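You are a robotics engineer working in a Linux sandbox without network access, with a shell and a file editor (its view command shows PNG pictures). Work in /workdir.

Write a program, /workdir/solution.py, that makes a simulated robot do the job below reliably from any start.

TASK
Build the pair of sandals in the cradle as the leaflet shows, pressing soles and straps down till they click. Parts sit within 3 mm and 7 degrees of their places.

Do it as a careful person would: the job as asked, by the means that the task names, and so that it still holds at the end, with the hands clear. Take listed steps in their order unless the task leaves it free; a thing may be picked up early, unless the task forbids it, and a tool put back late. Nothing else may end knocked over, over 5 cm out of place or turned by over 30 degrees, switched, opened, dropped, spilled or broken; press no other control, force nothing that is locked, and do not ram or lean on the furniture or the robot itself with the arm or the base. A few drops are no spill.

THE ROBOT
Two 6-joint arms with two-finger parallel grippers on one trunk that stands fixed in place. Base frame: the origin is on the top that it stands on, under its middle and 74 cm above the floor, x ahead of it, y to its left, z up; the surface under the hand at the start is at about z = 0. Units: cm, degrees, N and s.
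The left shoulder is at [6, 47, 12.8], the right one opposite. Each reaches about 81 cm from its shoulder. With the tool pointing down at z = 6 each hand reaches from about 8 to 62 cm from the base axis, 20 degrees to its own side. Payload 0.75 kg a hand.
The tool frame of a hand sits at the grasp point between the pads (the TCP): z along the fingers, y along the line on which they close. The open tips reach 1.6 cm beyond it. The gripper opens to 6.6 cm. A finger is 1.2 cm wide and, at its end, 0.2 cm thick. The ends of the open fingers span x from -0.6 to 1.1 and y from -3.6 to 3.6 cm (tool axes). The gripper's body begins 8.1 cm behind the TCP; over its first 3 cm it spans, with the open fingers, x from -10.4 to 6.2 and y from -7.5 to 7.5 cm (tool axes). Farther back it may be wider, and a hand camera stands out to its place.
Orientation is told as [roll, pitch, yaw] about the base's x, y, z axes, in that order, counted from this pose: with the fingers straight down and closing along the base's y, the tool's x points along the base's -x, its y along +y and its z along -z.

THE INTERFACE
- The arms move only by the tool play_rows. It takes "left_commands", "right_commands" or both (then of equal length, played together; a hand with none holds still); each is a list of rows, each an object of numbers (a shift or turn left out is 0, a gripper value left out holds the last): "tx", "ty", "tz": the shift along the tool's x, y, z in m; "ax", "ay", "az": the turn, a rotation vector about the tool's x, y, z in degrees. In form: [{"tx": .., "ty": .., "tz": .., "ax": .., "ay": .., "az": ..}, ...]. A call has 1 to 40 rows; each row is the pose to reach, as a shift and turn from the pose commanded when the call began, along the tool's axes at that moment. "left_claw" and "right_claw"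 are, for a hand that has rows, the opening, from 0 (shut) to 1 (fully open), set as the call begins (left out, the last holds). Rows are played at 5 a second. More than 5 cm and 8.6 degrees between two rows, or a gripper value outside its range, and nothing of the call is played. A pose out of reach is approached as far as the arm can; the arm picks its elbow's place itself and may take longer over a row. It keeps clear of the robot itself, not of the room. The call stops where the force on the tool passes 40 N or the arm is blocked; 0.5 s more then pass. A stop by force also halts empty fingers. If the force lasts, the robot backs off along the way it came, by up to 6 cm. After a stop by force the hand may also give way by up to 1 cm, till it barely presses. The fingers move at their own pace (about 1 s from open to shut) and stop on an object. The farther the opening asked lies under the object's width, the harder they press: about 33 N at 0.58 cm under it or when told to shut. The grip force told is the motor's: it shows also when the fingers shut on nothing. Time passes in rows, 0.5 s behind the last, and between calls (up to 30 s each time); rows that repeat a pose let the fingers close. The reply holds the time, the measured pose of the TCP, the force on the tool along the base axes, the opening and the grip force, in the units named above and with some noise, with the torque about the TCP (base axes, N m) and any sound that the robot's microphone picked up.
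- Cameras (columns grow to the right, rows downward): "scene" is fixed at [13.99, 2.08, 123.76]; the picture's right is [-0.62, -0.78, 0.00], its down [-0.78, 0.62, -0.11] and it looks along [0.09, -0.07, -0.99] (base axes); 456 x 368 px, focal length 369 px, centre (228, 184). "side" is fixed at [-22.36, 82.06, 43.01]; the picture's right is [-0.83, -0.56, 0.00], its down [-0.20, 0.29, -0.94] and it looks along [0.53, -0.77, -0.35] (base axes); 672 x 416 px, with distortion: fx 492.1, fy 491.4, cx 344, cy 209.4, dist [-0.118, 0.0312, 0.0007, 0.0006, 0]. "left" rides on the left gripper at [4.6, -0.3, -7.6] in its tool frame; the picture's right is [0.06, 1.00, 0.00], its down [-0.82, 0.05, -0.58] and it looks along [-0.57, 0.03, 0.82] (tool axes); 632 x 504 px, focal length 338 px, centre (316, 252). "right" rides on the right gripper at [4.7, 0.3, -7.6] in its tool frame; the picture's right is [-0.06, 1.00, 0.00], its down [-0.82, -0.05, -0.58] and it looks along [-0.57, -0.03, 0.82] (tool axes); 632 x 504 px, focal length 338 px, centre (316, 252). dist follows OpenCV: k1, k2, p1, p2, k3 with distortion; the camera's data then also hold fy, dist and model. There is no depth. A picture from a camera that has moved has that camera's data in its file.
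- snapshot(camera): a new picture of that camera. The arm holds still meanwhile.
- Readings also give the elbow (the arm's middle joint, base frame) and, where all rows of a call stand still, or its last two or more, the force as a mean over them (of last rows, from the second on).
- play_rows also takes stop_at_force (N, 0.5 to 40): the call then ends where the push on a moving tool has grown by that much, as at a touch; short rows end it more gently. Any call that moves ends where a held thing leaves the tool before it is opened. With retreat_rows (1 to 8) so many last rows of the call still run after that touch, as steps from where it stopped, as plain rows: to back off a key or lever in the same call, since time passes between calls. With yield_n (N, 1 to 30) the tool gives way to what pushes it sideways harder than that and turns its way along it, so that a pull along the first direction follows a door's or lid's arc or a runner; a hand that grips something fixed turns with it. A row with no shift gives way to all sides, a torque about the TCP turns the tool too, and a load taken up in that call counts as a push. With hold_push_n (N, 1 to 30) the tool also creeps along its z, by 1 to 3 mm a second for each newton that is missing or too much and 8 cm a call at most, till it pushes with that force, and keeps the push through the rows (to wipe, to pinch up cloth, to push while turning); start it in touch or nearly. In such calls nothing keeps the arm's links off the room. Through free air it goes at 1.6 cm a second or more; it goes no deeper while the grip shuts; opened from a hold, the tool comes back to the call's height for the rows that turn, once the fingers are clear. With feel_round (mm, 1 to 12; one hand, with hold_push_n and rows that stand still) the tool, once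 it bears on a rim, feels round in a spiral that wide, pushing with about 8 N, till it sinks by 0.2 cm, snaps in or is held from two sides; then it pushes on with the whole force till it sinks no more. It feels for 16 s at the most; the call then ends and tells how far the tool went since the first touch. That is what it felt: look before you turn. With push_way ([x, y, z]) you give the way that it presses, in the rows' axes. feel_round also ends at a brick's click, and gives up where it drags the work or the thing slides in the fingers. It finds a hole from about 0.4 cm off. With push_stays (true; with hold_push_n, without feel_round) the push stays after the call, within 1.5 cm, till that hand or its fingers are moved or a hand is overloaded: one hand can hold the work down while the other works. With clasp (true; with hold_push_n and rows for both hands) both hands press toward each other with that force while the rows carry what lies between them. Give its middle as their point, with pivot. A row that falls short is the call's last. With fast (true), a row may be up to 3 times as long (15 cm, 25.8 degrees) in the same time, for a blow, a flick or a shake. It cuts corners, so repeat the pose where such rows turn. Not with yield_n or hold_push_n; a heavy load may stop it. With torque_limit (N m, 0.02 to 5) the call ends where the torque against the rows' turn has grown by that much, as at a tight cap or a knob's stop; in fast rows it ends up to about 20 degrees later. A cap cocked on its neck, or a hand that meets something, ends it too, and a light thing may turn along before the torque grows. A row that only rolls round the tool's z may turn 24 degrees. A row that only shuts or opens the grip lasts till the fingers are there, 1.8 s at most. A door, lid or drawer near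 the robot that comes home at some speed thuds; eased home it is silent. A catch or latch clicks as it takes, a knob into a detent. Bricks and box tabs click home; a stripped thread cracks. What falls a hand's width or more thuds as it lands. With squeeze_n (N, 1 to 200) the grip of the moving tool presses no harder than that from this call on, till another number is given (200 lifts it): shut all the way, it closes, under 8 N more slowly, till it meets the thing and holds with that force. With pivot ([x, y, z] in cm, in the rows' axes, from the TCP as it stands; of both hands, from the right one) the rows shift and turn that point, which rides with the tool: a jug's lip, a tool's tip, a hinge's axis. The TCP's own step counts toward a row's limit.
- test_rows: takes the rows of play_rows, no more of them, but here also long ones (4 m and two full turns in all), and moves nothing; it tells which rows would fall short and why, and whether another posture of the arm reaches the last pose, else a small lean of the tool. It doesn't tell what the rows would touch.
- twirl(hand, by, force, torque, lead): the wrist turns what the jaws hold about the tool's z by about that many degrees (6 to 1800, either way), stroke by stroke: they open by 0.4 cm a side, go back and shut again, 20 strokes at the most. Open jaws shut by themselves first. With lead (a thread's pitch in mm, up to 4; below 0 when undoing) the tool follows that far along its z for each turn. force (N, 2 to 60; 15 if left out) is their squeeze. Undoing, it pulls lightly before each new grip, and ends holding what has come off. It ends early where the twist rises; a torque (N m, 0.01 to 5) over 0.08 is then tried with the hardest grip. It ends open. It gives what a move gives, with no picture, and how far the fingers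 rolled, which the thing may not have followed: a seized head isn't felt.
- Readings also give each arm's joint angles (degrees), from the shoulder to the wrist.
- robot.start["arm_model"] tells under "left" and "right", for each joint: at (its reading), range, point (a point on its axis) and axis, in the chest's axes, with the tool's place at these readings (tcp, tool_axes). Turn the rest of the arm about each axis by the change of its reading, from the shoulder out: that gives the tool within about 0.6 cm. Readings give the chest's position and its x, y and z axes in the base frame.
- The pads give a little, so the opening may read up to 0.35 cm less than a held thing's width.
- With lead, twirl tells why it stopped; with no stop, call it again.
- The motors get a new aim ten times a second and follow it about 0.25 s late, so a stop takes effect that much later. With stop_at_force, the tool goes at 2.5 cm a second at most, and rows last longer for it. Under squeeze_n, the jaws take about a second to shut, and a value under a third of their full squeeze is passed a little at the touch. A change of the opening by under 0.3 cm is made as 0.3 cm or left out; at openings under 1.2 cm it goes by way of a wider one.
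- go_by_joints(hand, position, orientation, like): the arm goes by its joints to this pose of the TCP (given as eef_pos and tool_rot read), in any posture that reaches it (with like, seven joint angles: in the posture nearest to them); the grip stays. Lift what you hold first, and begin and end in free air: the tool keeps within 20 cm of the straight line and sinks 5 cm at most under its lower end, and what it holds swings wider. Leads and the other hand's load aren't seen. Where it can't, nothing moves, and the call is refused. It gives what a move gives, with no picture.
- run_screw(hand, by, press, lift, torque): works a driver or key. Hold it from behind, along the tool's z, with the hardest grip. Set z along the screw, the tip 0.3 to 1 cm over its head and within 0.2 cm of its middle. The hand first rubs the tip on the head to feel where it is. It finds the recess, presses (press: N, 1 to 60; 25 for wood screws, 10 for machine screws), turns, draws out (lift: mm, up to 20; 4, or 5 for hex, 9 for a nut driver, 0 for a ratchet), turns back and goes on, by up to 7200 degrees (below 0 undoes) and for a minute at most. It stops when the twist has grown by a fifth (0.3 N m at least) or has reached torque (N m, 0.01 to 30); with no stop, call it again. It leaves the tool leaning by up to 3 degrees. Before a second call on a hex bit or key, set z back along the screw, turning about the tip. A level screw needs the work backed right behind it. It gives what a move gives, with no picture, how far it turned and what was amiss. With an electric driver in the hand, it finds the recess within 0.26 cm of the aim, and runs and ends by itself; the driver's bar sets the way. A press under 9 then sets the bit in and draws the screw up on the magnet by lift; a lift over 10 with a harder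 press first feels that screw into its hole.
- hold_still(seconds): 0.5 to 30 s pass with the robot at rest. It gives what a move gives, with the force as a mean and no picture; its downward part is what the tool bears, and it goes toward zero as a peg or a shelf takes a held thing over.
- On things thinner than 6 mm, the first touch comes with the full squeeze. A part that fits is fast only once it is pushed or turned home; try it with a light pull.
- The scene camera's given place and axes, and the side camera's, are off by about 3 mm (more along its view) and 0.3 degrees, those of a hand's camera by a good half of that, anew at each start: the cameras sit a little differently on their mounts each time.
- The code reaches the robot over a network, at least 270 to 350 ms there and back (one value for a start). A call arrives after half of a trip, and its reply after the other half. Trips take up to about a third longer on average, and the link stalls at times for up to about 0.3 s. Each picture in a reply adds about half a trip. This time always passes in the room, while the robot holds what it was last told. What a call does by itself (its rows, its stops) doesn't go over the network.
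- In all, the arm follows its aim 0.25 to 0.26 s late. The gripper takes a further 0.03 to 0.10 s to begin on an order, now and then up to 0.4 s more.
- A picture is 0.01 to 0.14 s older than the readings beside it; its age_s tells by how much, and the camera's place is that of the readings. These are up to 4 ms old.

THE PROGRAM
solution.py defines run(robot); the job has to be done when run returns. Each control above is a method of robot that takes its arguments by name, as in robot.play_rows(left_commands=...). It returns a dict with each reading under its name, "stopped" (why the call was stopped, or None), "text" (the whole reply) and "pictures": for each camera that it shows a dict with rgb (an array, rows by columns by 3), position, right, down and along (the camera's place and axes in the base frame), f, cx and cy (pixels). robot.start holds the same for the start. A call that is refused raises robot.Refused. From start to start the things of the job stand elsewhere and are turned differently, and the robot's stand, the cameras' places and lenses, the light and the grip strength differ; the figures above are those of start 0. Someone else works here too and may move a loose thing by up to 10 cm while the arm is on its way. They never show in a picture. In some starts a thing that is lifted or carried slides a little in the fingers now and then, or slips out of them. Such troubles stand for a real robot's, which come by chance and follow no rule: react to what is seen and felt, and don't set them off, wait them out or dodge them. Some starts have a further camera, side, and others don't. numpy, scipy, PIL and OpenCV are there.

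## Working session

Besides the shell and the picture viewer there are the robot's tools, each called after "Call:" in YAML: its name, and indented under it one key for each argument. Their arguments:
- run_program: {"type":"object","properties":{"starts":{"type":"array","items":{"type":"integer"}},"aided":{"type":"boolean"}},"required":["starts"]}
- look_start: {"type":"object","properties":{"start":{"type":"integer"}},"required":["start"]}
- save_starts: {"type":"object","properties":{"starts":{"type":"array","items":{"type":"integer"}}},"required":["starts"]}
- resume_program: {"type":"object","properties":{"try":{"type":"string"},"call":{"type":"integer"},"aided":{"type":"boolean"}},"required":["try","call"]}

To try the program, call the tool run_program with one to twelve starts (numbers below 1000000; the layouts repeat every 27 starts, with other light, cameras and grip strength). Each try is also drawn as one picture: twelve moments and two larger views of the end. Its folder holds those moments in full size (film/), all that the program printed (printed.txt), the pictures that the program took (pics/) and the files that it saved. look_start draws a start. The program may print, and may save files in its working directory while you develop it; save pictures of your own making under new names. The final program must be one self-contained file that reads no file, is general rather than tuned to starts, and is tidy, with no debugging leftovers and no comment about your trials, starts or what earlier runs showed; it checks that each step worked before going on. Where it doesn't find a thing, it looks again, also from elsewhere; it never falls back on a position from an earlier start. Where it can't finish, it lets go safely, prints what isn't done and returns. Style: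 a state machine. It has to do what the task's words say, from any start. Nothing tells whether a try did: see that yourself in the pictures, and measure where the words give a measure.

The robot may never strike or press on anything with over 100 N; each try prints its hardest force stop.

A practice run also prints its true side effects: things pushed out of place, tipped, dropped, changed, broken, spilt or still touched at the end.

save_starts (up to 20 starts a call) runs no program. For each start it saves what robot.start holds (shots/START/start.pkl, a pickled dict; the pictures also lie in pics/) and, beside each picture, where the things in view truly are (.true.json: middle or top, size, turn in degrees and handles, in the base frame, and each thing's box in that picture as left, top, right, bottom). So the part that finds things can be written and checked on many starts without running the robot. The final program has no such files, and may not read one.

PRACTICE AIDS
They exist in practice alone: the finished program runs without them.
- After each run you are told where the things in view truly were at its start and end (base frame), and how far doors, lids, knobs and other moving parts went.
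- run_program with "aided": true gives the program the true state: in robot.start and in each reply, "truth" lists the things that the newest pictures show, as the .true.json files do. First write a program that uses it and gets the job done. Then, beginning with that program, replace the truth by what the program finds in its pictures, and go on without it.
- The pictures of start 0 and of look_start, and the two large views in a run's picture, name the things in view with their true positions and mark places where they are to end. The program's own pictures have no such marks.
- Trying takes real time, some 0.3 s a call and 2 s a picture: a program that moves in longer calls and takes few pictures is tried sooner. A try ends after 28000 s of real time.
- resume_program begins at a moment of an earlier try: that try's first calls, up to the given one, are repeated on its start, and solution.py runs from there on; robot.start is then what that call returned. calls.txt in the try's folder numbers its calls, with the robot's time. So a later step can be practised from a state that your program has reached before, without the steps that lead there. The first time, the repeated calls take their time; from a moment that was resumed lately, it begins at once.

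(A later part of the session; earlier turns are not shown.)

```bash
cd /workdir && wc -l src/*.py && ls
```

```text
    86 src/a_geometry.py
   289 src/b_shapes.py
   222 src/c_vision.py
   216 src/d_arm.py
   201 src/e_kinds.py
   131 src/e_room.py
   151 src/f_sight.py
   353 src/g_bench.py
   177 src/h_plan.py
   437 src/i_job.py
  2263 total
dev
pics
runs
shots
solution.py
src
start0
tab.py
```

```bash
cd /workdir && sed -n 1,520p src/i_job.py
```

```text
from h_plan import *
# ----------------------------------------------------------- the state machine

MOST_TROUBLES, MOST_MOVES = 30, 70
MISHAPS = Trouble, ValueError, IndexError, StopIteration, cv2.error  # all but the first come of pictures that show too little


class Job:
    """Each state does one step and returns the next state."""

    def __init__(self, robot):
        self.link = Link(robot)
        self.arms = [Hand(self.link, "left"), Hand(self.link, "right")]
        self.arm = None  # the one that is out of its parking place
        self.bench, self.calibrated = None, False
        self.move, self.hold = None, None  # the move under way, and its part's pose in the tool's axes while it is held
        self.views, self.suspects = [], []  # the looks at a part before it is taken; places where something is amiss
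        self.seated = None  # the tool's pose with the held part in its place
        self.troubles, self.moves, self.surveys, self.clicks = [], 0, 0, 0
        self.attempts, self.doubts, self.presses = 0, 0, 0  # failures with the part at hand: to seat it, to see it, to make it click
        self.tamped = False  # whether the part at hand has been tamped since it was let go
        self.unheard = []  # the parts that lie in their places but were not heard to click

    def run(self):
        state = self.set_up
        while state:
            try:
                state = state()
            except MISHAPS as trouble:
                self.troubles.append(str(trouble))
                if len(self.troubles) > MOST_TROUBLES + 3:
                    break
                state = self.recover if len(self.troubles) < MOST_TROUBLES else self.finish
        self.report()

    def report(self):
        built = [(part.kind, part.side) for part in self.bench.built] if self.bench else []
        missing = [f"{name} {kind.name}" for kind in KINDS for side, name in ((1, "left"), (-1, "right")) if (kind, side) not in built]
        missing += [f"the click of a {part.kind.name}" for part in self.unheard]
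        print(f"Not done: {', '.join(missing)}. Last trouble: {self.troubles[-1]}." if missing else "Both sandals are built.")

    # ---- moving about

    @property
    def clicked(self):
        return self.link.clicks > self.clicks

    def cargo(self):
        if self.hold is None:
            return NOTHING
        cloud = self.move.part.shape.cloud
        return put(self.hold, cloud[::len(cloud) // 250 + 1])

    def obstacles(self, arm, floor=0):
        if not self.calibrated:
            return Obstacles(arm, self.bench.room, [], 5, 3)
        return self.bench.obstacles(arm, floor=floor)

    def travel(self, arm, posture, opening=None, floor=0):
        """Takes an arm round the obstacles to a posture, after parking the other."""
        if self.arm not in (arm, None):
            self.park()
        self.arm = arm
        widest = max(arm.reading("opening"), opening or 0)
        arm.follow(self.obstacles(arm, floor).route(arm.posture, posture, widest, self.cargo()), opening)

    def rise(self, least, floor=0):
        """Lifts the hand straight up till it is clear, as far as the arm reaches."""
        arm = self.arm
        poses = raised(arm.pose, np.arange(1, 11.0))
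        postures = arm.solve(poses)
        costs = self.obstacles(arm, floor).crowding(postures, arm.reading("opening"), self.cargo()).clip(0, 9)
        costs += 0.1 * np.arange(10) + 3 * (least - np.arange(1, 11)).clip(0)
        reached = np.cumprod(((postures > LOWEST) & (postures < HIGHEST)).all(1)) > 0
        if reached.any():
            arm.line(poses[costs[reached].argmin()], 0.8)
        if arm.adrift:
            arm.anchor()

    def park(self):
        self.travel(self.arm, PARK, 6.6)
        self.arm = None

    def look_from(self, arm, postures):
        views = []
        for posture in tour(arm.posture, postures):
            self.travel(arm, posture, 6.6, 6)
            views.append(arm.look())
        return views

    def look_over(self, spots, height):
        """Views of the spots, each taken by the arm on its side."""
        views = []
        for arm in sorted(self.arms, key=lambda arm: arm is not self.arm):
            own = spots[(spots[:, Y] - self.bench.cradle.middle[Y]) * arm.side > 0]
            views += self.look_from(arm, arm.wide_views(own, self.obstacles(arm, 6), self.bench.leaflet, height))
        return views

    # ---- getting to know the bench

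    def set_up(self):
        for arm in self.arms:
            fit = arm.mount(self.link.robot.start["pictures"][arm.hand])
            arm.anchor()
            arm.follow([PARK], 6.6)
            if fit < 0.6:
                arm.mount(self.link.call("snapshot", camera=arm.hand)["pictures"][arm.hand])
        return self.find_cradle

    def find_cradle(self):
        for swing in (0, 25, -15):
            for arm in self.arms:
                arm.follow([PARK + [swing * max(arm.side, 0), -abs(swing), 0, 0, 0, 0]])
            try:
                self.bench = Bench(find_fixtures(View(self.link.call("snapshot", camera="scene")["pictures"]["scene"])))
                return self.calibrate
            except Trouble as trouble:
                self.troubles.append(str(trouble))
        return self.finish

    def calibrate(self):
        """Looks at the fixtures and over the whole bench, and learns from that where the hands truly are."""
        bench, close, wide, more = self.bench, [], [], len(self.troubles)
        for arm, rack in zip(self.arms, bench.racks):
            obstacles, spots = self.obstacles(arm), bench.spots()
            close += self.look_from(arm, [*arm.close_views(bench.cradle, 6 + more, obstacles), *arm.close_views(rack, 3 + more, obstacles)])
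            views = self.look_over(spots[(spots[:, Y] - bench.cradle.middle[Y]) * arm.side > 0], 24)
            arm.tint = bench_tint(views)
            wide += views
        if not calibrate(self.arms, close, wide, [bench.cradle, *bench.racks]):
            raise Trouble("the hands' pictures of the cradle don't agree")
        self.bench, self.calibrated = Bench([bench.cradle, *bench.racks, bench.leaflet]), True
        self.bench.take_stock(close + wide)
        return self.choose

    def search(self):
        """Looks round the places where something is amiss or, with none, over the whole bench."""
        spots = self.bench.spots(self.suspects, 14) if self.suspects else self.bench.spots()
        self.surveys += not self.suspects
        self.suspects = []
        if self.arm:
            self.rise(2, 6)
        self.bench.take_stock(self.look_over(spots, (24, 17, 21)[(self.surveys + len(self.troubles)) % 3]))
        return self.choose

    def choose(self):
        """Picks the next move, in the order of the leaflet."""
        bench, kind = self.bench, self.bench.due
        if kind is None:
            return self.finish
        parts = sorted(bench.of(kind, bench.loose), key=lambda part: -bench.side_for(part) * (self.arm.side if self.arm else 1))
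        for part in parts:
            for side in (1, -1):
                if bench.in_place(part, side) and (side == part.side or not kind.handed) and not (self.presses or self.tamped):
                    self.move = Move(0, self.arm, part, None, part.pose, side, True)
                    return self.press if kind.clicks else self.tamp
        self.move, self.moves = next(filter(None, (next_move(bench, self.arms, part) for part in parts)), None), self.moves + 1
        if self.move and self.moves <= MOST_MOVES:
            return self.approach
        self.troubles.append(f"no hand gets the {kind.name} built in" if parts else f"no loose {kind.name} is to be found")
        if self.surveys > 3 or self.moves > MOST_MOVES:
            return self.finish
        for part in parts:
            bench.loose.remove(part)
        return self.search

    # ---- taking a part

    def pick_pose(self):
        """The tool's pose for taking the part, whose height is trusted once two views tell it."""
        part = self.move.part
        return (part.pose if len(self.views) > 1 else part.grounded) @ self.move.grasp.pose

    def see_part(self):
        """Looks at the part that is to be taken. Tells whether the planned move still suits it."""
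        part, before = self.move.part, self.pick_pose()
        self.views.append(self.arm.look())
        self.bench.read(self.views[-1])
        if not self.bench.confirm(part, self.views, min(0.06 * self.doubts, 0.2)):
            self.doubts += 1
            self.lose_track(f"the {part.kind.name} isn't where it was")
        distance, angle = apart(before, self.pick_pose())
        return distance < 0.8 and angle < 8

    def lose_track(self, why):
        part, self.hold = self.move.part, None
        if part in self.bench.loose:
            self.bench.loose.remove(part)
        self.suspects.append(part.middle)
        raise Trouble(why)

    def approach(self):
        arm, opening = self.move.arm, self.move.grasp.opening
        self.views = []
        self.travel(arm, self.obstacles(arm).vantage(self.pick_pose(), opening), opening)
        return self.take if self.see_part() else self.choose

    def take(self):
        arm, grasp = self.arm, self.move.grasp
        room = (grasp.opening - grasp.width) / 2
        for _ in range(2):
            arm.close_in(raised(self.pick_pose(), POISE), PAD, 0.08 + 0.1 * room)
            self.views = self.views[:1]
            if not self.see_part():
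                self.rise(2)
                return self.choose
            miss = put(arm.tool(self.views[-1].posture), PAD) - put(self.pick_pose(), PAD)
            if norm(miss[:2]) < 0.25 * room + 0.03:
                break
        arm.sink(miss[Z] - 0.05)
        kind = self.move.part.kind
        if arm.grip(0, kind.squeeze) > grasp.width and kind.soft:  # the fingers lie beside a notch, not in it
            grasp.width = kind.pinches[0].width
        if not self.fingers_agree():
            self.bench.fumbles.append(self.pick_pose())
            self.lose_track(f"the fingers didn't close on the {kind.name}")
        self.bench.loose.remove(self.move.part)
        self.hold = shift(*(put(inv(arm.pose) @ self.pick_pose(), PAD) - PAD) * [1, 0, 1]) @ inv(grasp.closed.pose)
        self.attempts, self.doubts, self.tamped, self.clicks = 0, 0, False, self.link.clicks
        self.rise(3)
        return self.weigh_up

    def fingers_agree(self):
        width = self.move.grasp.width
        return max(0.6 * width - 0.5, 0.1) < self.arm.reading("opening") < width + 0.6

    def see_held(self, view, others=()):
        """Brings the hold up to date. Tells whether the part shows clearly; if it doesn't, the fingers must feel it."""
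        part = self.move.part
        hold = fit_held(view, part, self.hold, self.move.grasp.width, others) if self.fingers_agree() else None
        if hold is not None:
            self.hold = hold
        part.pose = self.arm.pose @ self.hold
        if self.arm.reading("opening") <= 0.1:
            self.lose_track(f"the {part.kind.name} isn't in the fingers")
        return hold is not None

    def weigh_up(self):
        """Sees how the part sits in the fingers, and decides where it can go from that hold."""
        move = self.move
        seen = self.see_held(self.arm.look())
        takes = {self.arm: replace(move.grasp, pose=inv(self.hold), cost=0, skew=0)[None]}
        planner = Planner(self.bench, self.arms, move.part, move.side)
        self.attempts += 1
        onward = planner.build_in(takes) if move.builds and seen and self.attempts < 6 else None
        onward = onward or planner.lay_aside(takes, move.clear_of)
        if onward is None:
            raise Trouble(f"there is no place to put the {move.part.kind.name}")
        self.move = onward
        return self.carry

    def carry(self):
        move, arm = self.move, self.arm
        self.travel(arm, arm.solve(raised(move.target @ inv(self.hold), HOVER)))
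        return self.aim if move.builds else self.set_down

    def slid(self):
        """Whether the part sits otherwise in the fingers than the move was planned for."""
        distance, angle = apart(self.move.grasp.pose @ shift(*PAD), inv(self.hold) @ shift(*PAD))
        return distance > 0.35 or angle > 5

    def let_go(self):
        self.arm.grip(self.move.grasp.release)
        self.hold = None
        self.rise(3)

    def set_down(self):
        move, arm = self.move, self.arm
        self.see_held(arm.look())
        if self.slid():
            return self.weigh_up
        tool = move.target @ inv(self.hold)
        arm.sink(1 + arm.close_in(raised(tool, 1), PAD, 0.3)[Z])
        move.part.pose, move.part.moves = move.target, move.part.moves + 1
        self.bench.loose.append(move.part)
        arm.relax()
        self.let_go()
        return self.choose

    # ---- building it in

    def aim(self):
        """Brings the part to just above its place, as the hand's camera sees the two."""
        move, arm, kind = self.move, self.arm, self.move.part.kind
        for attempt in range(4):
            view = arm.look()
            if not self.see_held(view) or self.slid():
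                self.rise(1)
                return self.weigh_up
            error = self.bench.register(view, move.side, [move.part, *self.bench.loose_near(move.target)])
            goal = self.bench.goal(kind, move.side)
            turn = min(kind.turns, key=lambda turn: apart(goal @ turn, move.target)[1])
            self.seated = error @ goal @ turn @ inv(self.hold)
            feet = put(self.hold, put(inv(turn), grid([-6, 6] if kind.handed else [0], [0], [0])))
            miss = put(arm.tool(view.posture), feet) - put(self.seated, feet)
            if attempt and norm(miss[:, :2] * [0.7, 1], axis=1).max() < 0.09 + 0.03 * attempt + 0.1 * kind.handed:
                break
            arm.close_in(raised(self.seated, kind.entry + 0.35), feet.mean(0), 0.08 + 0.04 * kind.handed)
        return self.insert

    def proud(self):
        """How far the held part would still be above its place if it hadn't slid in the fingers."""
        foot = self.hold[:3, 3]
        return (put(self.arm.pose, foot) - put(self.seated, foot))[Z]

    def insert(self):
        """Lowers the part by stages, rubbing it round where it catches on an edge, as a sole always may."""
        kind, height = self.move.part.kind, self.proud()
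        for lower in kind.stages:
            if kind.handed:
                self.arm.rub(self.seated, kind.rub, kind.entry, lower - 0.1)
            else:
                self.arm.sink(height - lower)
            height = lower
            if self.proud() > max(lower + 0.2, 0.35):
                height = max(self.proud() - 0.45, lower - 0.1)
                self.arm.rub(self.seated, kind.rub, self.proud(), height)
            if self.proud() > lower + 0.5 and not self.clicked:
                self.rise(3)
                return self.weigh_up
        return self.push if kind.paint in STRAP_PAINTS else self.release

    def press_down(self, point, firmly):
        """Pushes till the part clicks, the robot stops, or the hand has gone deeper than the part can."""
        floor = put(self.arm.pose, point)[Z] - 0.9
        try:
            for force, rows in [(8, 3), (8, 3), (12, 3), (26, 3)] if firmly else [(6, 3)] * 8:
                if self.clicked or put(self.arm.pose, point)[Z] < floor:
                    break
                self.arm.bear_down(point, force, rows)
        except Stopped:
            pass
        self.arm.relax()

    def push(self):
        self.arm.grip(0)
        self.press_down(PAD, self.attempts > 2)
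        if not self.clicked:
            if not self.see_held(self.arm.look(), self.bench.built) or not self.bench.in_place(self.move.part, self.move.side, 0.15):
                self.rise(3)
                return self.weigh_up
        return self.release

    def release(self):
        part = self.move.part
        part.pose = self.bench.goal(part.kind, self.move.side)
        self.bench.loose.append(part)
        self.let_go()
        return self.tick_off if self.clicked else self.inspect

    def inspect(self):
        """Checks by sight that the part lies in its place."""
        part, side, view = self.move.part, self.move.side, self.arm.look()
        view.camera = inv(self.bench.register(view, side, self.bench.loose_near(part.pose))) @ view.camera
        self.bench.read(view)
        part.pose = raised(self.bench.goal(part.kind, side), 0.1 * part.kind.clicks)
        seen = self.bench.confirm(part, [view], 0.1, (5, 3, 2)) or self.bench.confirm(part, [view], 0)
        if seen and self.bench.in_place(part, side):
            return self.press if part.kind.clicks else self.tick_off
        if not (part.kind.clicks or self.tamped):
            return self.tamp
        if not seen:
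            self.lose_track(f"the {part.kind.name} doesn't show in its place")
        self.troubles.append(f"the {part.kind.name} doesn't lie in its place")
        return self.choose

    def touch_down(self, x, y, z):
        """Lowers the shut fingertips to just over a point of the part that lies in its place. Returns the tool's pose."""
        point = self.bench.goal(self.move.part.kind, self.move.side) @ shift(x, y * self.move.side, z + 0.15)
        arm, tool = plan_press(self.bench, self.arms, self.move.part, point, self.arm)
        self.travel(arm, arm.solve(raised(tool, HOVER)), 0)
        arm.sink(0.7 + arm.close_in(raised(tool, 0.7), TIP, 0.15)[Z])
        return tool

    def tamp(self):
        """Rubs a part that has no catch down into its place with the fingertips."""
        self.tamped = True
        tool = self.touch_down(*self.move.part.kind.presses[0])
        self.arm.rub(tool, 0.6, -0.1, -0.6)
        self.rise(4)
        self.arm.grip(6.6)
        return self.inspect

    def press(self):
        """Presses a part that lies in its place till it clicks."""
        kind = self.move.part.kind
        for firmly, point in itertools.product((False, True), kind.presses):
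            if not self.clicked:
                self.touch_down(*point)
                self.press_down(TIP, firmly)
                self.rise(2)
        if not self.clicked:
            self.presses += 1
            if self.presses < 3:
                self.lose_track(f"the {kind.name} doesn't click")
            self.unheard.append(self.move.part)
        return self.tick_off

    def tick_off(self):
        part, side = self.move.part, self.move.side
        self.bench.loose.remove(part)
        part.side, part.pose = side, self.bench.goal(part.kind, side)
        self.bench.built.append(part)
        self.clicks, self.presses, self.tamped = self.link.clicks, 0, False
        return self.choose

    # ---- when something goes wrong, and the end

    def recover(self):
        """Gets the hand clear, and finds out what became of the part."""
        arm = self.arm
        if self.bench is None:
            return self.set_up
        if arm:
            arm.relax()
            if self.hold is None:
                self.suspects.append(arm.pose[:3, 3])
                arm.grip(min(arm.reading("opening") + 1.5, 6.6))
            self.rise(2)
        if not self.calibrated:
            self.suspects = []
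            return self.calibrate
        return self.search if self.hold is None else self.weigh_up

    def finish(self):
        """Lets go of what is still held, near the bench, and parks the arm."""
        if self.hold is not None:
            points = put(self.arm.pose, np.r_[self.cargo(), fingers(FINGERTIP, self.arm.reading("opening"))])
            below = height_map(np.concatenate([thing.cloud for thing in self.bench.things]))[cells_of(points)]
            self.arm.sink((points[:, Z] - below).min())
            self.let_go()
        if self.arm:
            self.park()


def run(robot):
    Job(robot).run()
```

```bash
cd /workdir && cat src/g_bench.py
```

```text
from f_sight import *
# ------------------------------------------------------- what is on the bench


def share(votes):
    return votes[0] / (votes.sum() + 1e-6)


def fit_share(counts):
    """The share of the edge points that fit; where few show, they count for less."""
    return counts[1] / (counts[0] + 10)


def evidence(view, paint, known):
    """For each pixel: 1 where the paint shows and no known thing accounts for it, -1 where its background shows."""
    table = np.zeros(UNSEEN + 1, "f4")
    table[[CORK, BROWN]] = -0.25 if paint in STRAP_PAINTS else -1
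    table[[BENCH, WHITE]], table[GREY], table[paint] = -1, -0.5 * (paint != WHITE), 1
    scores = table[view.paints]
    for thing in known:
        if thing.shape.paint == paint:
            scores[view.silhouette(thing.shape, thing.pose, 2) & (scores > 0)] = 0
    return scores


class Witnesses:
    """The views that best show one spot, asked about a thing of one paint."""

    def __init__(self, views, spot, paint, known, count=6):
        def worth(view):
            near = view.shows(view.project(spot + grid([-2, 0, 2], [-2, 0, 2], [0.5]))).mean()
            return near * (put(inv(view.camera), spot)[Z] > 3) / norm(view.camera[:3, 3] - spot)

        self.views = sorted((view for view in views if worth(view) > 0.006), key=worth, reverse=True)[:count]
        self.scores = [evidence(view, paint, known) for view in self.views]
        self.distances = [cv2.distanceTransform((view.paints != paint).astype(np.uint8), cv2.DIST_L2, 5) for view in self.views]

    def votes(self, shape, pose):
        """How many square centimetres of the silhouettes speak for the shape being there, and how many against."""
        votes = np.zeros(2)
        for view, scores in zip(self.views, self.scores):
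            inside = cv2.erode(view.silhouette(shape, pose).astype(np.uint8), np.ones((2, 2), np.uint8))
            seen = scores[inside > 0] * (put(inv(view.camera) @ pose, shape.middle)[Z] / view.focal) ** 2
            votes += seen.clip(0).sum(), -seen.clip(None, 0).sum()
        return votes

    def contain(self, shape, pose):
        """Moves the shape till it lies within its paint in all the views."""
        points = shape.edges[::len(shape.edges) // 130 + 1]
        points = points[:, 0] - 0.05 * (points[:, 2] + points[:, 3])
        backs = [inv(view.camera) for view in self.views]

        def misses(step):
            placed, errors, weights = nudged(pose, step, shape.middle), [], []
            for view, back, scores, distances in zip(self.views, backs, self.scores, self.distances):
                seen = put(back @ placed, points)
                pixels = view.pixels(seen).astype("f4")[None]
                errors.append(cv2.remap(distances, pixels, None, cv2.INTER_LINEAR)[0] * seen[:, Z] / view.focal)
                weights.append(cv2.remap(scores, pixels, None, cv2.INTER_NEAREST)[0] != 0)
            return np.concatenate(errors), 60.0 * np.concatenate(weights)

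        step, lean = np.zeros(6), 15 if shape.paint in STRAP_PAINTS else 0.5
        for scale in (4, 1.5, 0.6, 0.3):
            step = settle(misses, step, np.array([2, 2, 1 if len(self.views) > 1 else 0.1, lean, lean, 25]), scale, 2)
        return nudged(pose, step, shape.middle)


def trace(views, shape, pose, others, slack, reaches):
    """Lays the edges of a shape on those in the views. Returns its pose and how many edge points show and fit."""
    backs = [inv(view.camera) for view in views]

    def scenes(step):
        placed = nudged(pose, step, shape.middle)
        return [[(shape, back @ placed), *((other.shape, back @ other.pose) for other in others)] for back in backs]

    step, counts = align(views, scenes, slack, reaches, fitted=1)
    return nudged(pose, step, shape.middle), counts.sum(0)


def trace_lying(views, part, others, reaches):
    """Like trace, but the part is taken to lean on something only if that fits clearly better."""
    steady = trace(views, part.shape, part.settled, others, (0.4, 0.4, 0.15, 0.1, 0.1, 6), reaches)
    if fit_share(steady[1]) > 0.8:
        return steady
    leaning = trace(views, part.shape, part.pose, others, (0.4, 0.4, 0.3, 5, 5, 6), reaches)
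    return leaning if fit_share(leaning[1]) > fit_share(steady[1]) + 0.1 else steady


class Bench:
    """Where the fixtures, the loose parts and the parts that are built in are."""

    def __init__(self, fixtures):
        self.cradle, *self.racks, self.leaflet = fixtures
        self.loose, self.built = [], []
        self.fumbles = []  # the tool's poses in which it failed to take a part
        self.room = room_heights(self.cradle, self.leaflet)

    @property
    def things(self):
        return [self.cradle, *self.racks, *self.built, *self.loose]

    def goal(self, kind, side):
        return self.cradle.pose @ seat(side) @ kind.offset(side)

    def spots(self, around=None, radius=np.inf):
        """Points of the bench on which a part could lie."""
        spots = put(self.cradle.pose, level(grid(*(np.arange(low + 1, high, 3.0) for low, high in zip(BENCH_FROM, BENCH_TO))), 0))
        spots = spots[(widen(self.room, 1, 0)[cells_of(spots)] == 0) & (spots[:, X] > -4)]
        return spots if around is None else spots[norm(spots[:, None, :2] - np.array(around)[:, :2], axis=2).min(1) < radius]

    def side_for(self, part):
        """The sandal that a loose part is best built into."""
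        done = [other.side for other in self.of(part.kind, self.built)]
        twins = [other for other in self.of(part.kind, self.loose) if other is not part]
        if part.kind.handed or done:
            return -done[0] if done else part.side
        return 1 if part.middle[Y] > (twins[0] if twins else self.cradle).middle[Y] else -1

    def obstacles(self, arm, *without, floor=0):
        return Obstacles(arm, self.room, [thing for thing in self.things if thing not in without], floor)

    def over(self, thing, depth):
        """The loose parts that lie over a thing, or no more than this depth below its top."""
        top = height_map(thing.cloud, np.nan)
        return [part for part in self.loose if part is not thing and norm(part.middle - thing.middle) < 18
                and (height_map(part.cloud, np.nan, np.fmin) > top - depth).sum() > 2]

    def near(self, spot, reach, but=None):
        return [thing for thing in self.things if thing is not but
                and norm(put(thing.pose, thing.shape.cloud[::9]) - spot, axis=1).min() < reach]

    def loose_near(self, pose):
        return [part for part in self.loose if norm(part.middle - pose[:3, 3]) < 20]

    def holds(self, points, margin=0.0):
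        local = put(inv(self.cradle.pose), points)[..., :2]
        return ((local > BENCH_FROM - margin) & (local < BENCH_TO + margin)).all(-1)

    def read(self, view):
        """Labels the view's paints, leaving out what is not on the bench."""
        view.find_paints(view.arm.tint)
        rows, columns = view.paints.shape
        coarse = grid(np.arange(0.5, rows, 2), np.arange(0.5, columns, 2))[:, ::-1]
        beyond = ~self.holds(view.spot(coarse, 0), -0.4).reshape((rows + 1) // 2, -1).repeat(2, 0).repeat(2, 1)
        view.paints[beyond[:rows, :columns] | view.blocked | view.silhouette(LEAFLET, self.leaflet.pose, 4)] = UNSEEN

    def blobs(self, views, paint, least):
        """The patches of a paint, the largest first, each with its view, its pixels and its area."""
        found = []
        for view in views:
            mask = cv2.morphologyEx((view.paints == paint).astype(np.uint8), cv2.MORPH_OPEN, np.ones((2, 2), np.uint8))
            for thing in self.things:
                if thing.shape.paint == paint:
                    mask[view.silhouette(thing.shape, thing.pose, 4)] = 0
            count, labels, stats, centres = cv2.connectedComponentsWithStats(mask)
            for k in np.flatnonzero(stats[1:, cv2.CC_STAT_AREA] > 60) + 1:
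                depth = put(inv(view.camera), view.spot(centres[k], 0.8))[Z]
                area = stats[k, cv2.CC_STAT_AREA] * (depth / view.focal) ** 2
                if area > least and norm(view.spot(centres[k], 0.8) - view.camera[:3, 3]) < 58:
                    found.append((area / depth, view, np.argwhere(labels == k)[:, ::-1]))
        return [item[1:] for item in sorted(found, key=lambda item: -item[0])]

    def guesses(self, view, pixels, kinds, tilts):
        """The kinds and poses that could make a patch, the most likely first."""
        under = [put(thing.pose, thing.shape.corners)[:, Z].max() for thing in (self.cradle, *self.built)
                 if thing.shape.paint in (GREY, WHITE, CORK, BROWN)
                 and view.silhouette(thing.shape, thing.pose)[tuple(pixels.T[::-1])].mean() > 0.3]
        spot = view.spot(pixels.mean(0), max(under, default=0) + 0.8) - [0, 0, 0.8]
        scores, found = evidence(view, kinds[0].paint, self.things), []
        for kind in kinds:
            shape, (cell, pace) = kind.shapes[1], (0.3, 6) if kind.handed else (0.16, 12)
            for rest in resting(shape, *[tilt @ turn for turn in kind.rests for tilt in tilts]):
                matches = view.search(scores, shape, spin(Z, np.arange(0, 360, pace)) @ rest, spot,
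                                      0.5 * np.ptp(shape.corners, axis=0).max(), cell)
                other = next(match for match in matches if apart(match[2], matches[0][2])[1] > 80)
                found += [(match[0], kind, match[2]) for match in (matches[0], other)]
        found.sort(key=lambda item: -item[0])
        return [(kind, pose) for strength, kind, pose in found[:8] if strength > 0.55 * found[0][0]]

    def identify(self, views, view, pixels, kinds):
        """The part that makes a patch, if any does."""
        spot = view.spot(pixels.mean(0), 0.8)
        witnesses, others = Witnesses(views, spot, kinds[0].paint, self.things), self.near(spot, 14)
        found, rivals = [], []
        for tilts in (SAME, np.r_[spin(X, [-35, 35]), spin(Y, [-35, 35])])[:1 if kinds[0].handed else 2]:
            for kind, pose in self.guesses(view, pixels, kinds, tilts) if witnesses.views else []:
                pose = witnesses.contain(kind.shapes[1], pose)
                votes = witnesses.votes(kind.shapes[1], pose)
                found.append((share(votes), Thing(kind.shapes[1], pose, kind, weight=votes @ [1, -2])))
            found.sort(key=lambda item: -item[1].weight)
            if not found or not 0.4 < found[0][0] < 0.88:
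                break
        for agreement, part in found:
            new = not any(rival.kind is part.kind and np.abs(rival.offsets_from(part.pose)).max() < 0.6 for rival in rivals)
            if (new and agreement > 0.75 and part.weight > 0.7 * found[0][1].weight and len(rivals) < 3
                    and view.silhouette(part.shape, part.pose, 3)[tuple(pixels.T[::-1])].mean() > 0.3):
                part.fits = {side: trace_lying(witnesses.views, replace(part, shape=shape), others, (6, 4, 3, 2, 2))
                             for side, shape in part.kind.shapes.items() if part.kind.handed or side > 0}
                part.take_side(max(part.fits, key=lambda side: part.fits[side][1][1]))
                rivals.append(part)
        return max((part for part in rivals if part.fit > 0.5), key=lambda part: part.fit * part.weight ** 0.5, default=None)

    @property
    def due(self):
        """The kind whose turn it is."""
        return next((kind for kind in KINDS if len(self.of(kind, self.built)) < 2), None)

    def seated_parts(self, views):
        """The parts, not known so far, that show in the places that are to be filled next."""
        found = []
        for side in (1, -1):
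            part = Thing(self.due.shapes[side], raised(self.goal(self.due, side), 0.1), self.due, side, weight=np.inf)
            if not any(norm(other.middle - part.middle) < 2 for other in self.of(self.due, self.things)):
                if self.confirm(part, Witnesses(views, part.middle, self.due.paint, [], 3).views, 0) and self.in_place(part, side, 0.2):
                    found.append(part)
        return found

    def take_stock(self, views):
        """Brings the list of loose parts up to date with what these views show."""
        for view in views:
            self.read(view)
        unseen = []
        for part in list(self.loose):
            votes = Witnesses(views, part.middle, part.kind.paint, []).votes(part.shape, part.pose)
            if votes.sum() < 2:
                unseen.append(part)
            elif share(votes) < 0.6:
                self.loose.remove(part)
        seated = self.seated_parts(views)
        self.loose += seated
        for paint in dict.fromkeys(kind.paint for kind in KINDS):
            kinds = [kind for kind in KINDS if kind.paint == paint and len(self.of(kind, self.built)) < 2]
            new, patience = [part for part in seated if part.kind in kinds], 6
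            for view, pixels in self.blobs(views, paint, 14 if kinds[0].handed else 1.2) if kinds else []:
                known = any(view.silhouette(part.shape, part.pose, 4)[tuple(pixels.T[::-1])].mean() > 0.6 for part in new)
                if patience and not known:
                    part = self.identify(views, view, pixels, kinds)
                    patience -= not part
                    if part:
                        new.append(part)
                        self.loose.append(part)
            for kind in kinds:
                self.weed(kind, self.of(kind, new), self.of(kind, unseen))

    def weed(self, kind, new, unseen):
        """Keeps no more than a pair of a kind, and of soles a left and a right one."""
        while len(self.of(kind, self.things)) > 2:
            moved = [part for part in unseen if min(norm(part.middle - other.middle) for other in new) < 14]
            extra = moved[0] if moved else min(self.of(kind, self.loose), key=lambda part: part.weight)
            self.loose.remove(extra)
            new, unseen = [part for part in new if part is not extra], [part for part in unseen if part is not extra]
        pair = self.of(kind, self.things)
        new = [part for part in new if part.fits]
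        if kind.handed and new and len(pair) == 2 and pair[0].side == pair[1].side:
            unsure = min(new, key=lambda part: abs(part.fits[1][1][1] - part.fits[-1][1][1]))
            unsure.take_side(-unsure.side)

    @staticmethod
    def of(kind, things):
        return [thing for thing in things if thing.kind is kind]

    def confirm(self, part, views, lenience, reaches=(12, 8, 5, 3, 2)):
        """Brings a loose part's pose up to date from close views. Tells if it is still about where it was."""
        others = self.near(part.middle, 14, part)
        witnesses = Witnesses(views, part.middle, part.kind.paint, others)
        for attempt in range(2 if witnesses.views else 0):
            start = replace(part, pose=witnesses.contain(part.shape, part.pose)) if attempt else part
            pose, counts = trace_lying(views, start, others, reaches)
            fitted, painted = fit_share(counts) + lenience, share(witnesses.votes(part.shape, pose)) + lenience
            if fitted > 0.5 and painted > 0.8 or fitted > 0.66 and painted > 0.5:
                part.pose = pose
                return True
        return False

    def register(self, view, side, hiding):
        """Fits the cradle and the sandals, which have some play in it, to a view.

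        Returns the motion from where the sandal of this side should be to where this arm finds it.
        """
        back, pivot = inv(view.camera), view.camera[:3, 3] + 14 * view.camera[:3, Z]
        own = [part for part in self.built if part.side == side]
        things = [*own, *(part for part in self.built if part.side != side), self.cradle,
                  *(rack for rack in self.racks if norm(rack.middle - pivot) < 30)]

        def motion(numbers, which, play):
            sandal = self.cradle.pose @ seat(which)
            return nudged(np.eye(4), numbers[:6], pivot) @ sandal @ flat(*play) @ inv(sandal)

        def scenes(numbers):
            motions = {which: motion(numbers, which, play) for which, play in ((side, numbers[6:9]), (-side, numbers[9:]), (0, (0, 0, 0)))}
            return [[*((thing.shape, back @ motions[thing.side] @ thing.pose) for thing in things),
                     *((thing.shape, back @ thing.pose) for thing in hiding)]]

        slack = [0.15, 0.15, 0.1, 0.25, 0.25, 0.25] + [0.08, 0.08, 0.5] * 2
        numbers, _ = align([view], scenes, slack, (9, 5, 3), fitted=len(things))
        if own:
            scene = scenes(numbers)[0]
            outlines = [view.outline(shape, pose, scene) for shape, pose in scene[:len(own)]]
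            points = np.concatenate([put(part.pose, outline[0]) for part, outline in zip(own, outlines)])
            plays = grid(np.linspace(-0.3, 0.3, 15), np.linspace(-0.3, 0.3, 15), np.linspace(-1.5, 1.5, 11))
            scores = view.on_edges(view.slopes(0.8), put(back @ motion(numbers, side, plays.T), points),
                                   np.concatenate([outline[2] for outline in outlines]))
            numbers[6:9] = plays[np.argmax(scores - 10 * norm(plays / slack[6:9], axis=1))]
        numbers, counts = align([view], scenes, slack, (3, 2, 2), numbers, len(things))
        if fit_share(counts[0]) < 0.45:
            raise Trouble("the cradle doesn't look as it should")
        return motion(numbers, side, numbers[6:9])

    def in_place(self, part, side, slack=0.0):
        """Whether a part is where it belongs, or only waits to be pressed home."""
        sideways = 0.55 if len(part.kind.turns) > 2 else 0.3
        return (np.abs(part.offsets_from(self.goal(part.kind, side))) - slack < [sideways, sideways, 0.42]).all()


def fit_held(view, part, hold, width, others=()):
    """The pose in the tool's axes of the part between the fingers; None if it isn't there."""
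    back, shape = inv(view.arm.lens), part.shape
    tool = view.camera @ back
    squash = min((view.arm.reading("opening") + 0.15) / width, 1) if part.kind.soft else 1
    view.find_paints(view.arm.tint)
    scores = evidence(view, part.kind.paint, [])

    def moved(start, numbers):
        return nudged(start, numbers[:6], put(inv(start), PAD))

    def squashed(pose, more=0):
        return pose @ np.diag([1, squash + more, 1, 1])

    def cover(pose):
        return scores[view.silhouette(shape, tool @ squashed(pose)) & ~view.blocked]

    def slid():
        steps = grid(np.linspace(-1.6, 1.6, 5), [0], [-0.5, 0.3, 1.1], [0], np.arange(-48, 49, 8), [0])
        poses = [moved(hold, step * part.kind.distinct) for step in steps]
        return sorted(poses, key=lambda pose: -cover(pose).sum())[:3]

    def fit(start, reaches=(16, 10, 6, 3, 2)):
        def scenes(numbers):
            return [[(shape, back @ squashed(moved(start, numbers), numbers[6])),
                     *((other.shape, inv(view.camera) @ other.pose) for other in others)]]

        slack = [*np.multiply([0.4, 0.08, 0.3, 2, 8, 2], part.kind.distinct), 0.05 if part.kind.soft else 1e-4]
        numbers, counts = align([view], scenes, slack, reaches, fitted=1)
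        pose = moved(start, numbers)
        covered = cover(pose)
        return fit_share(counts[0]) - 0.2 * ((covered > 0).sum() <= 0.25 * len(covered)), covered.sum(), pose

    found = [fit(hold, (4, 3, 2)), fit(hold)]
    if max(quality for quality, _, _ in found) < 0.65:
        found += map(fit, slid())
    most = max(100, *(covered for _, covered, _ in found))
    quality, _, pose = max(found, key=lambda item: item[0] + 0.6 * item[1] / most)
    return pose if quality > 0.45 else None
```

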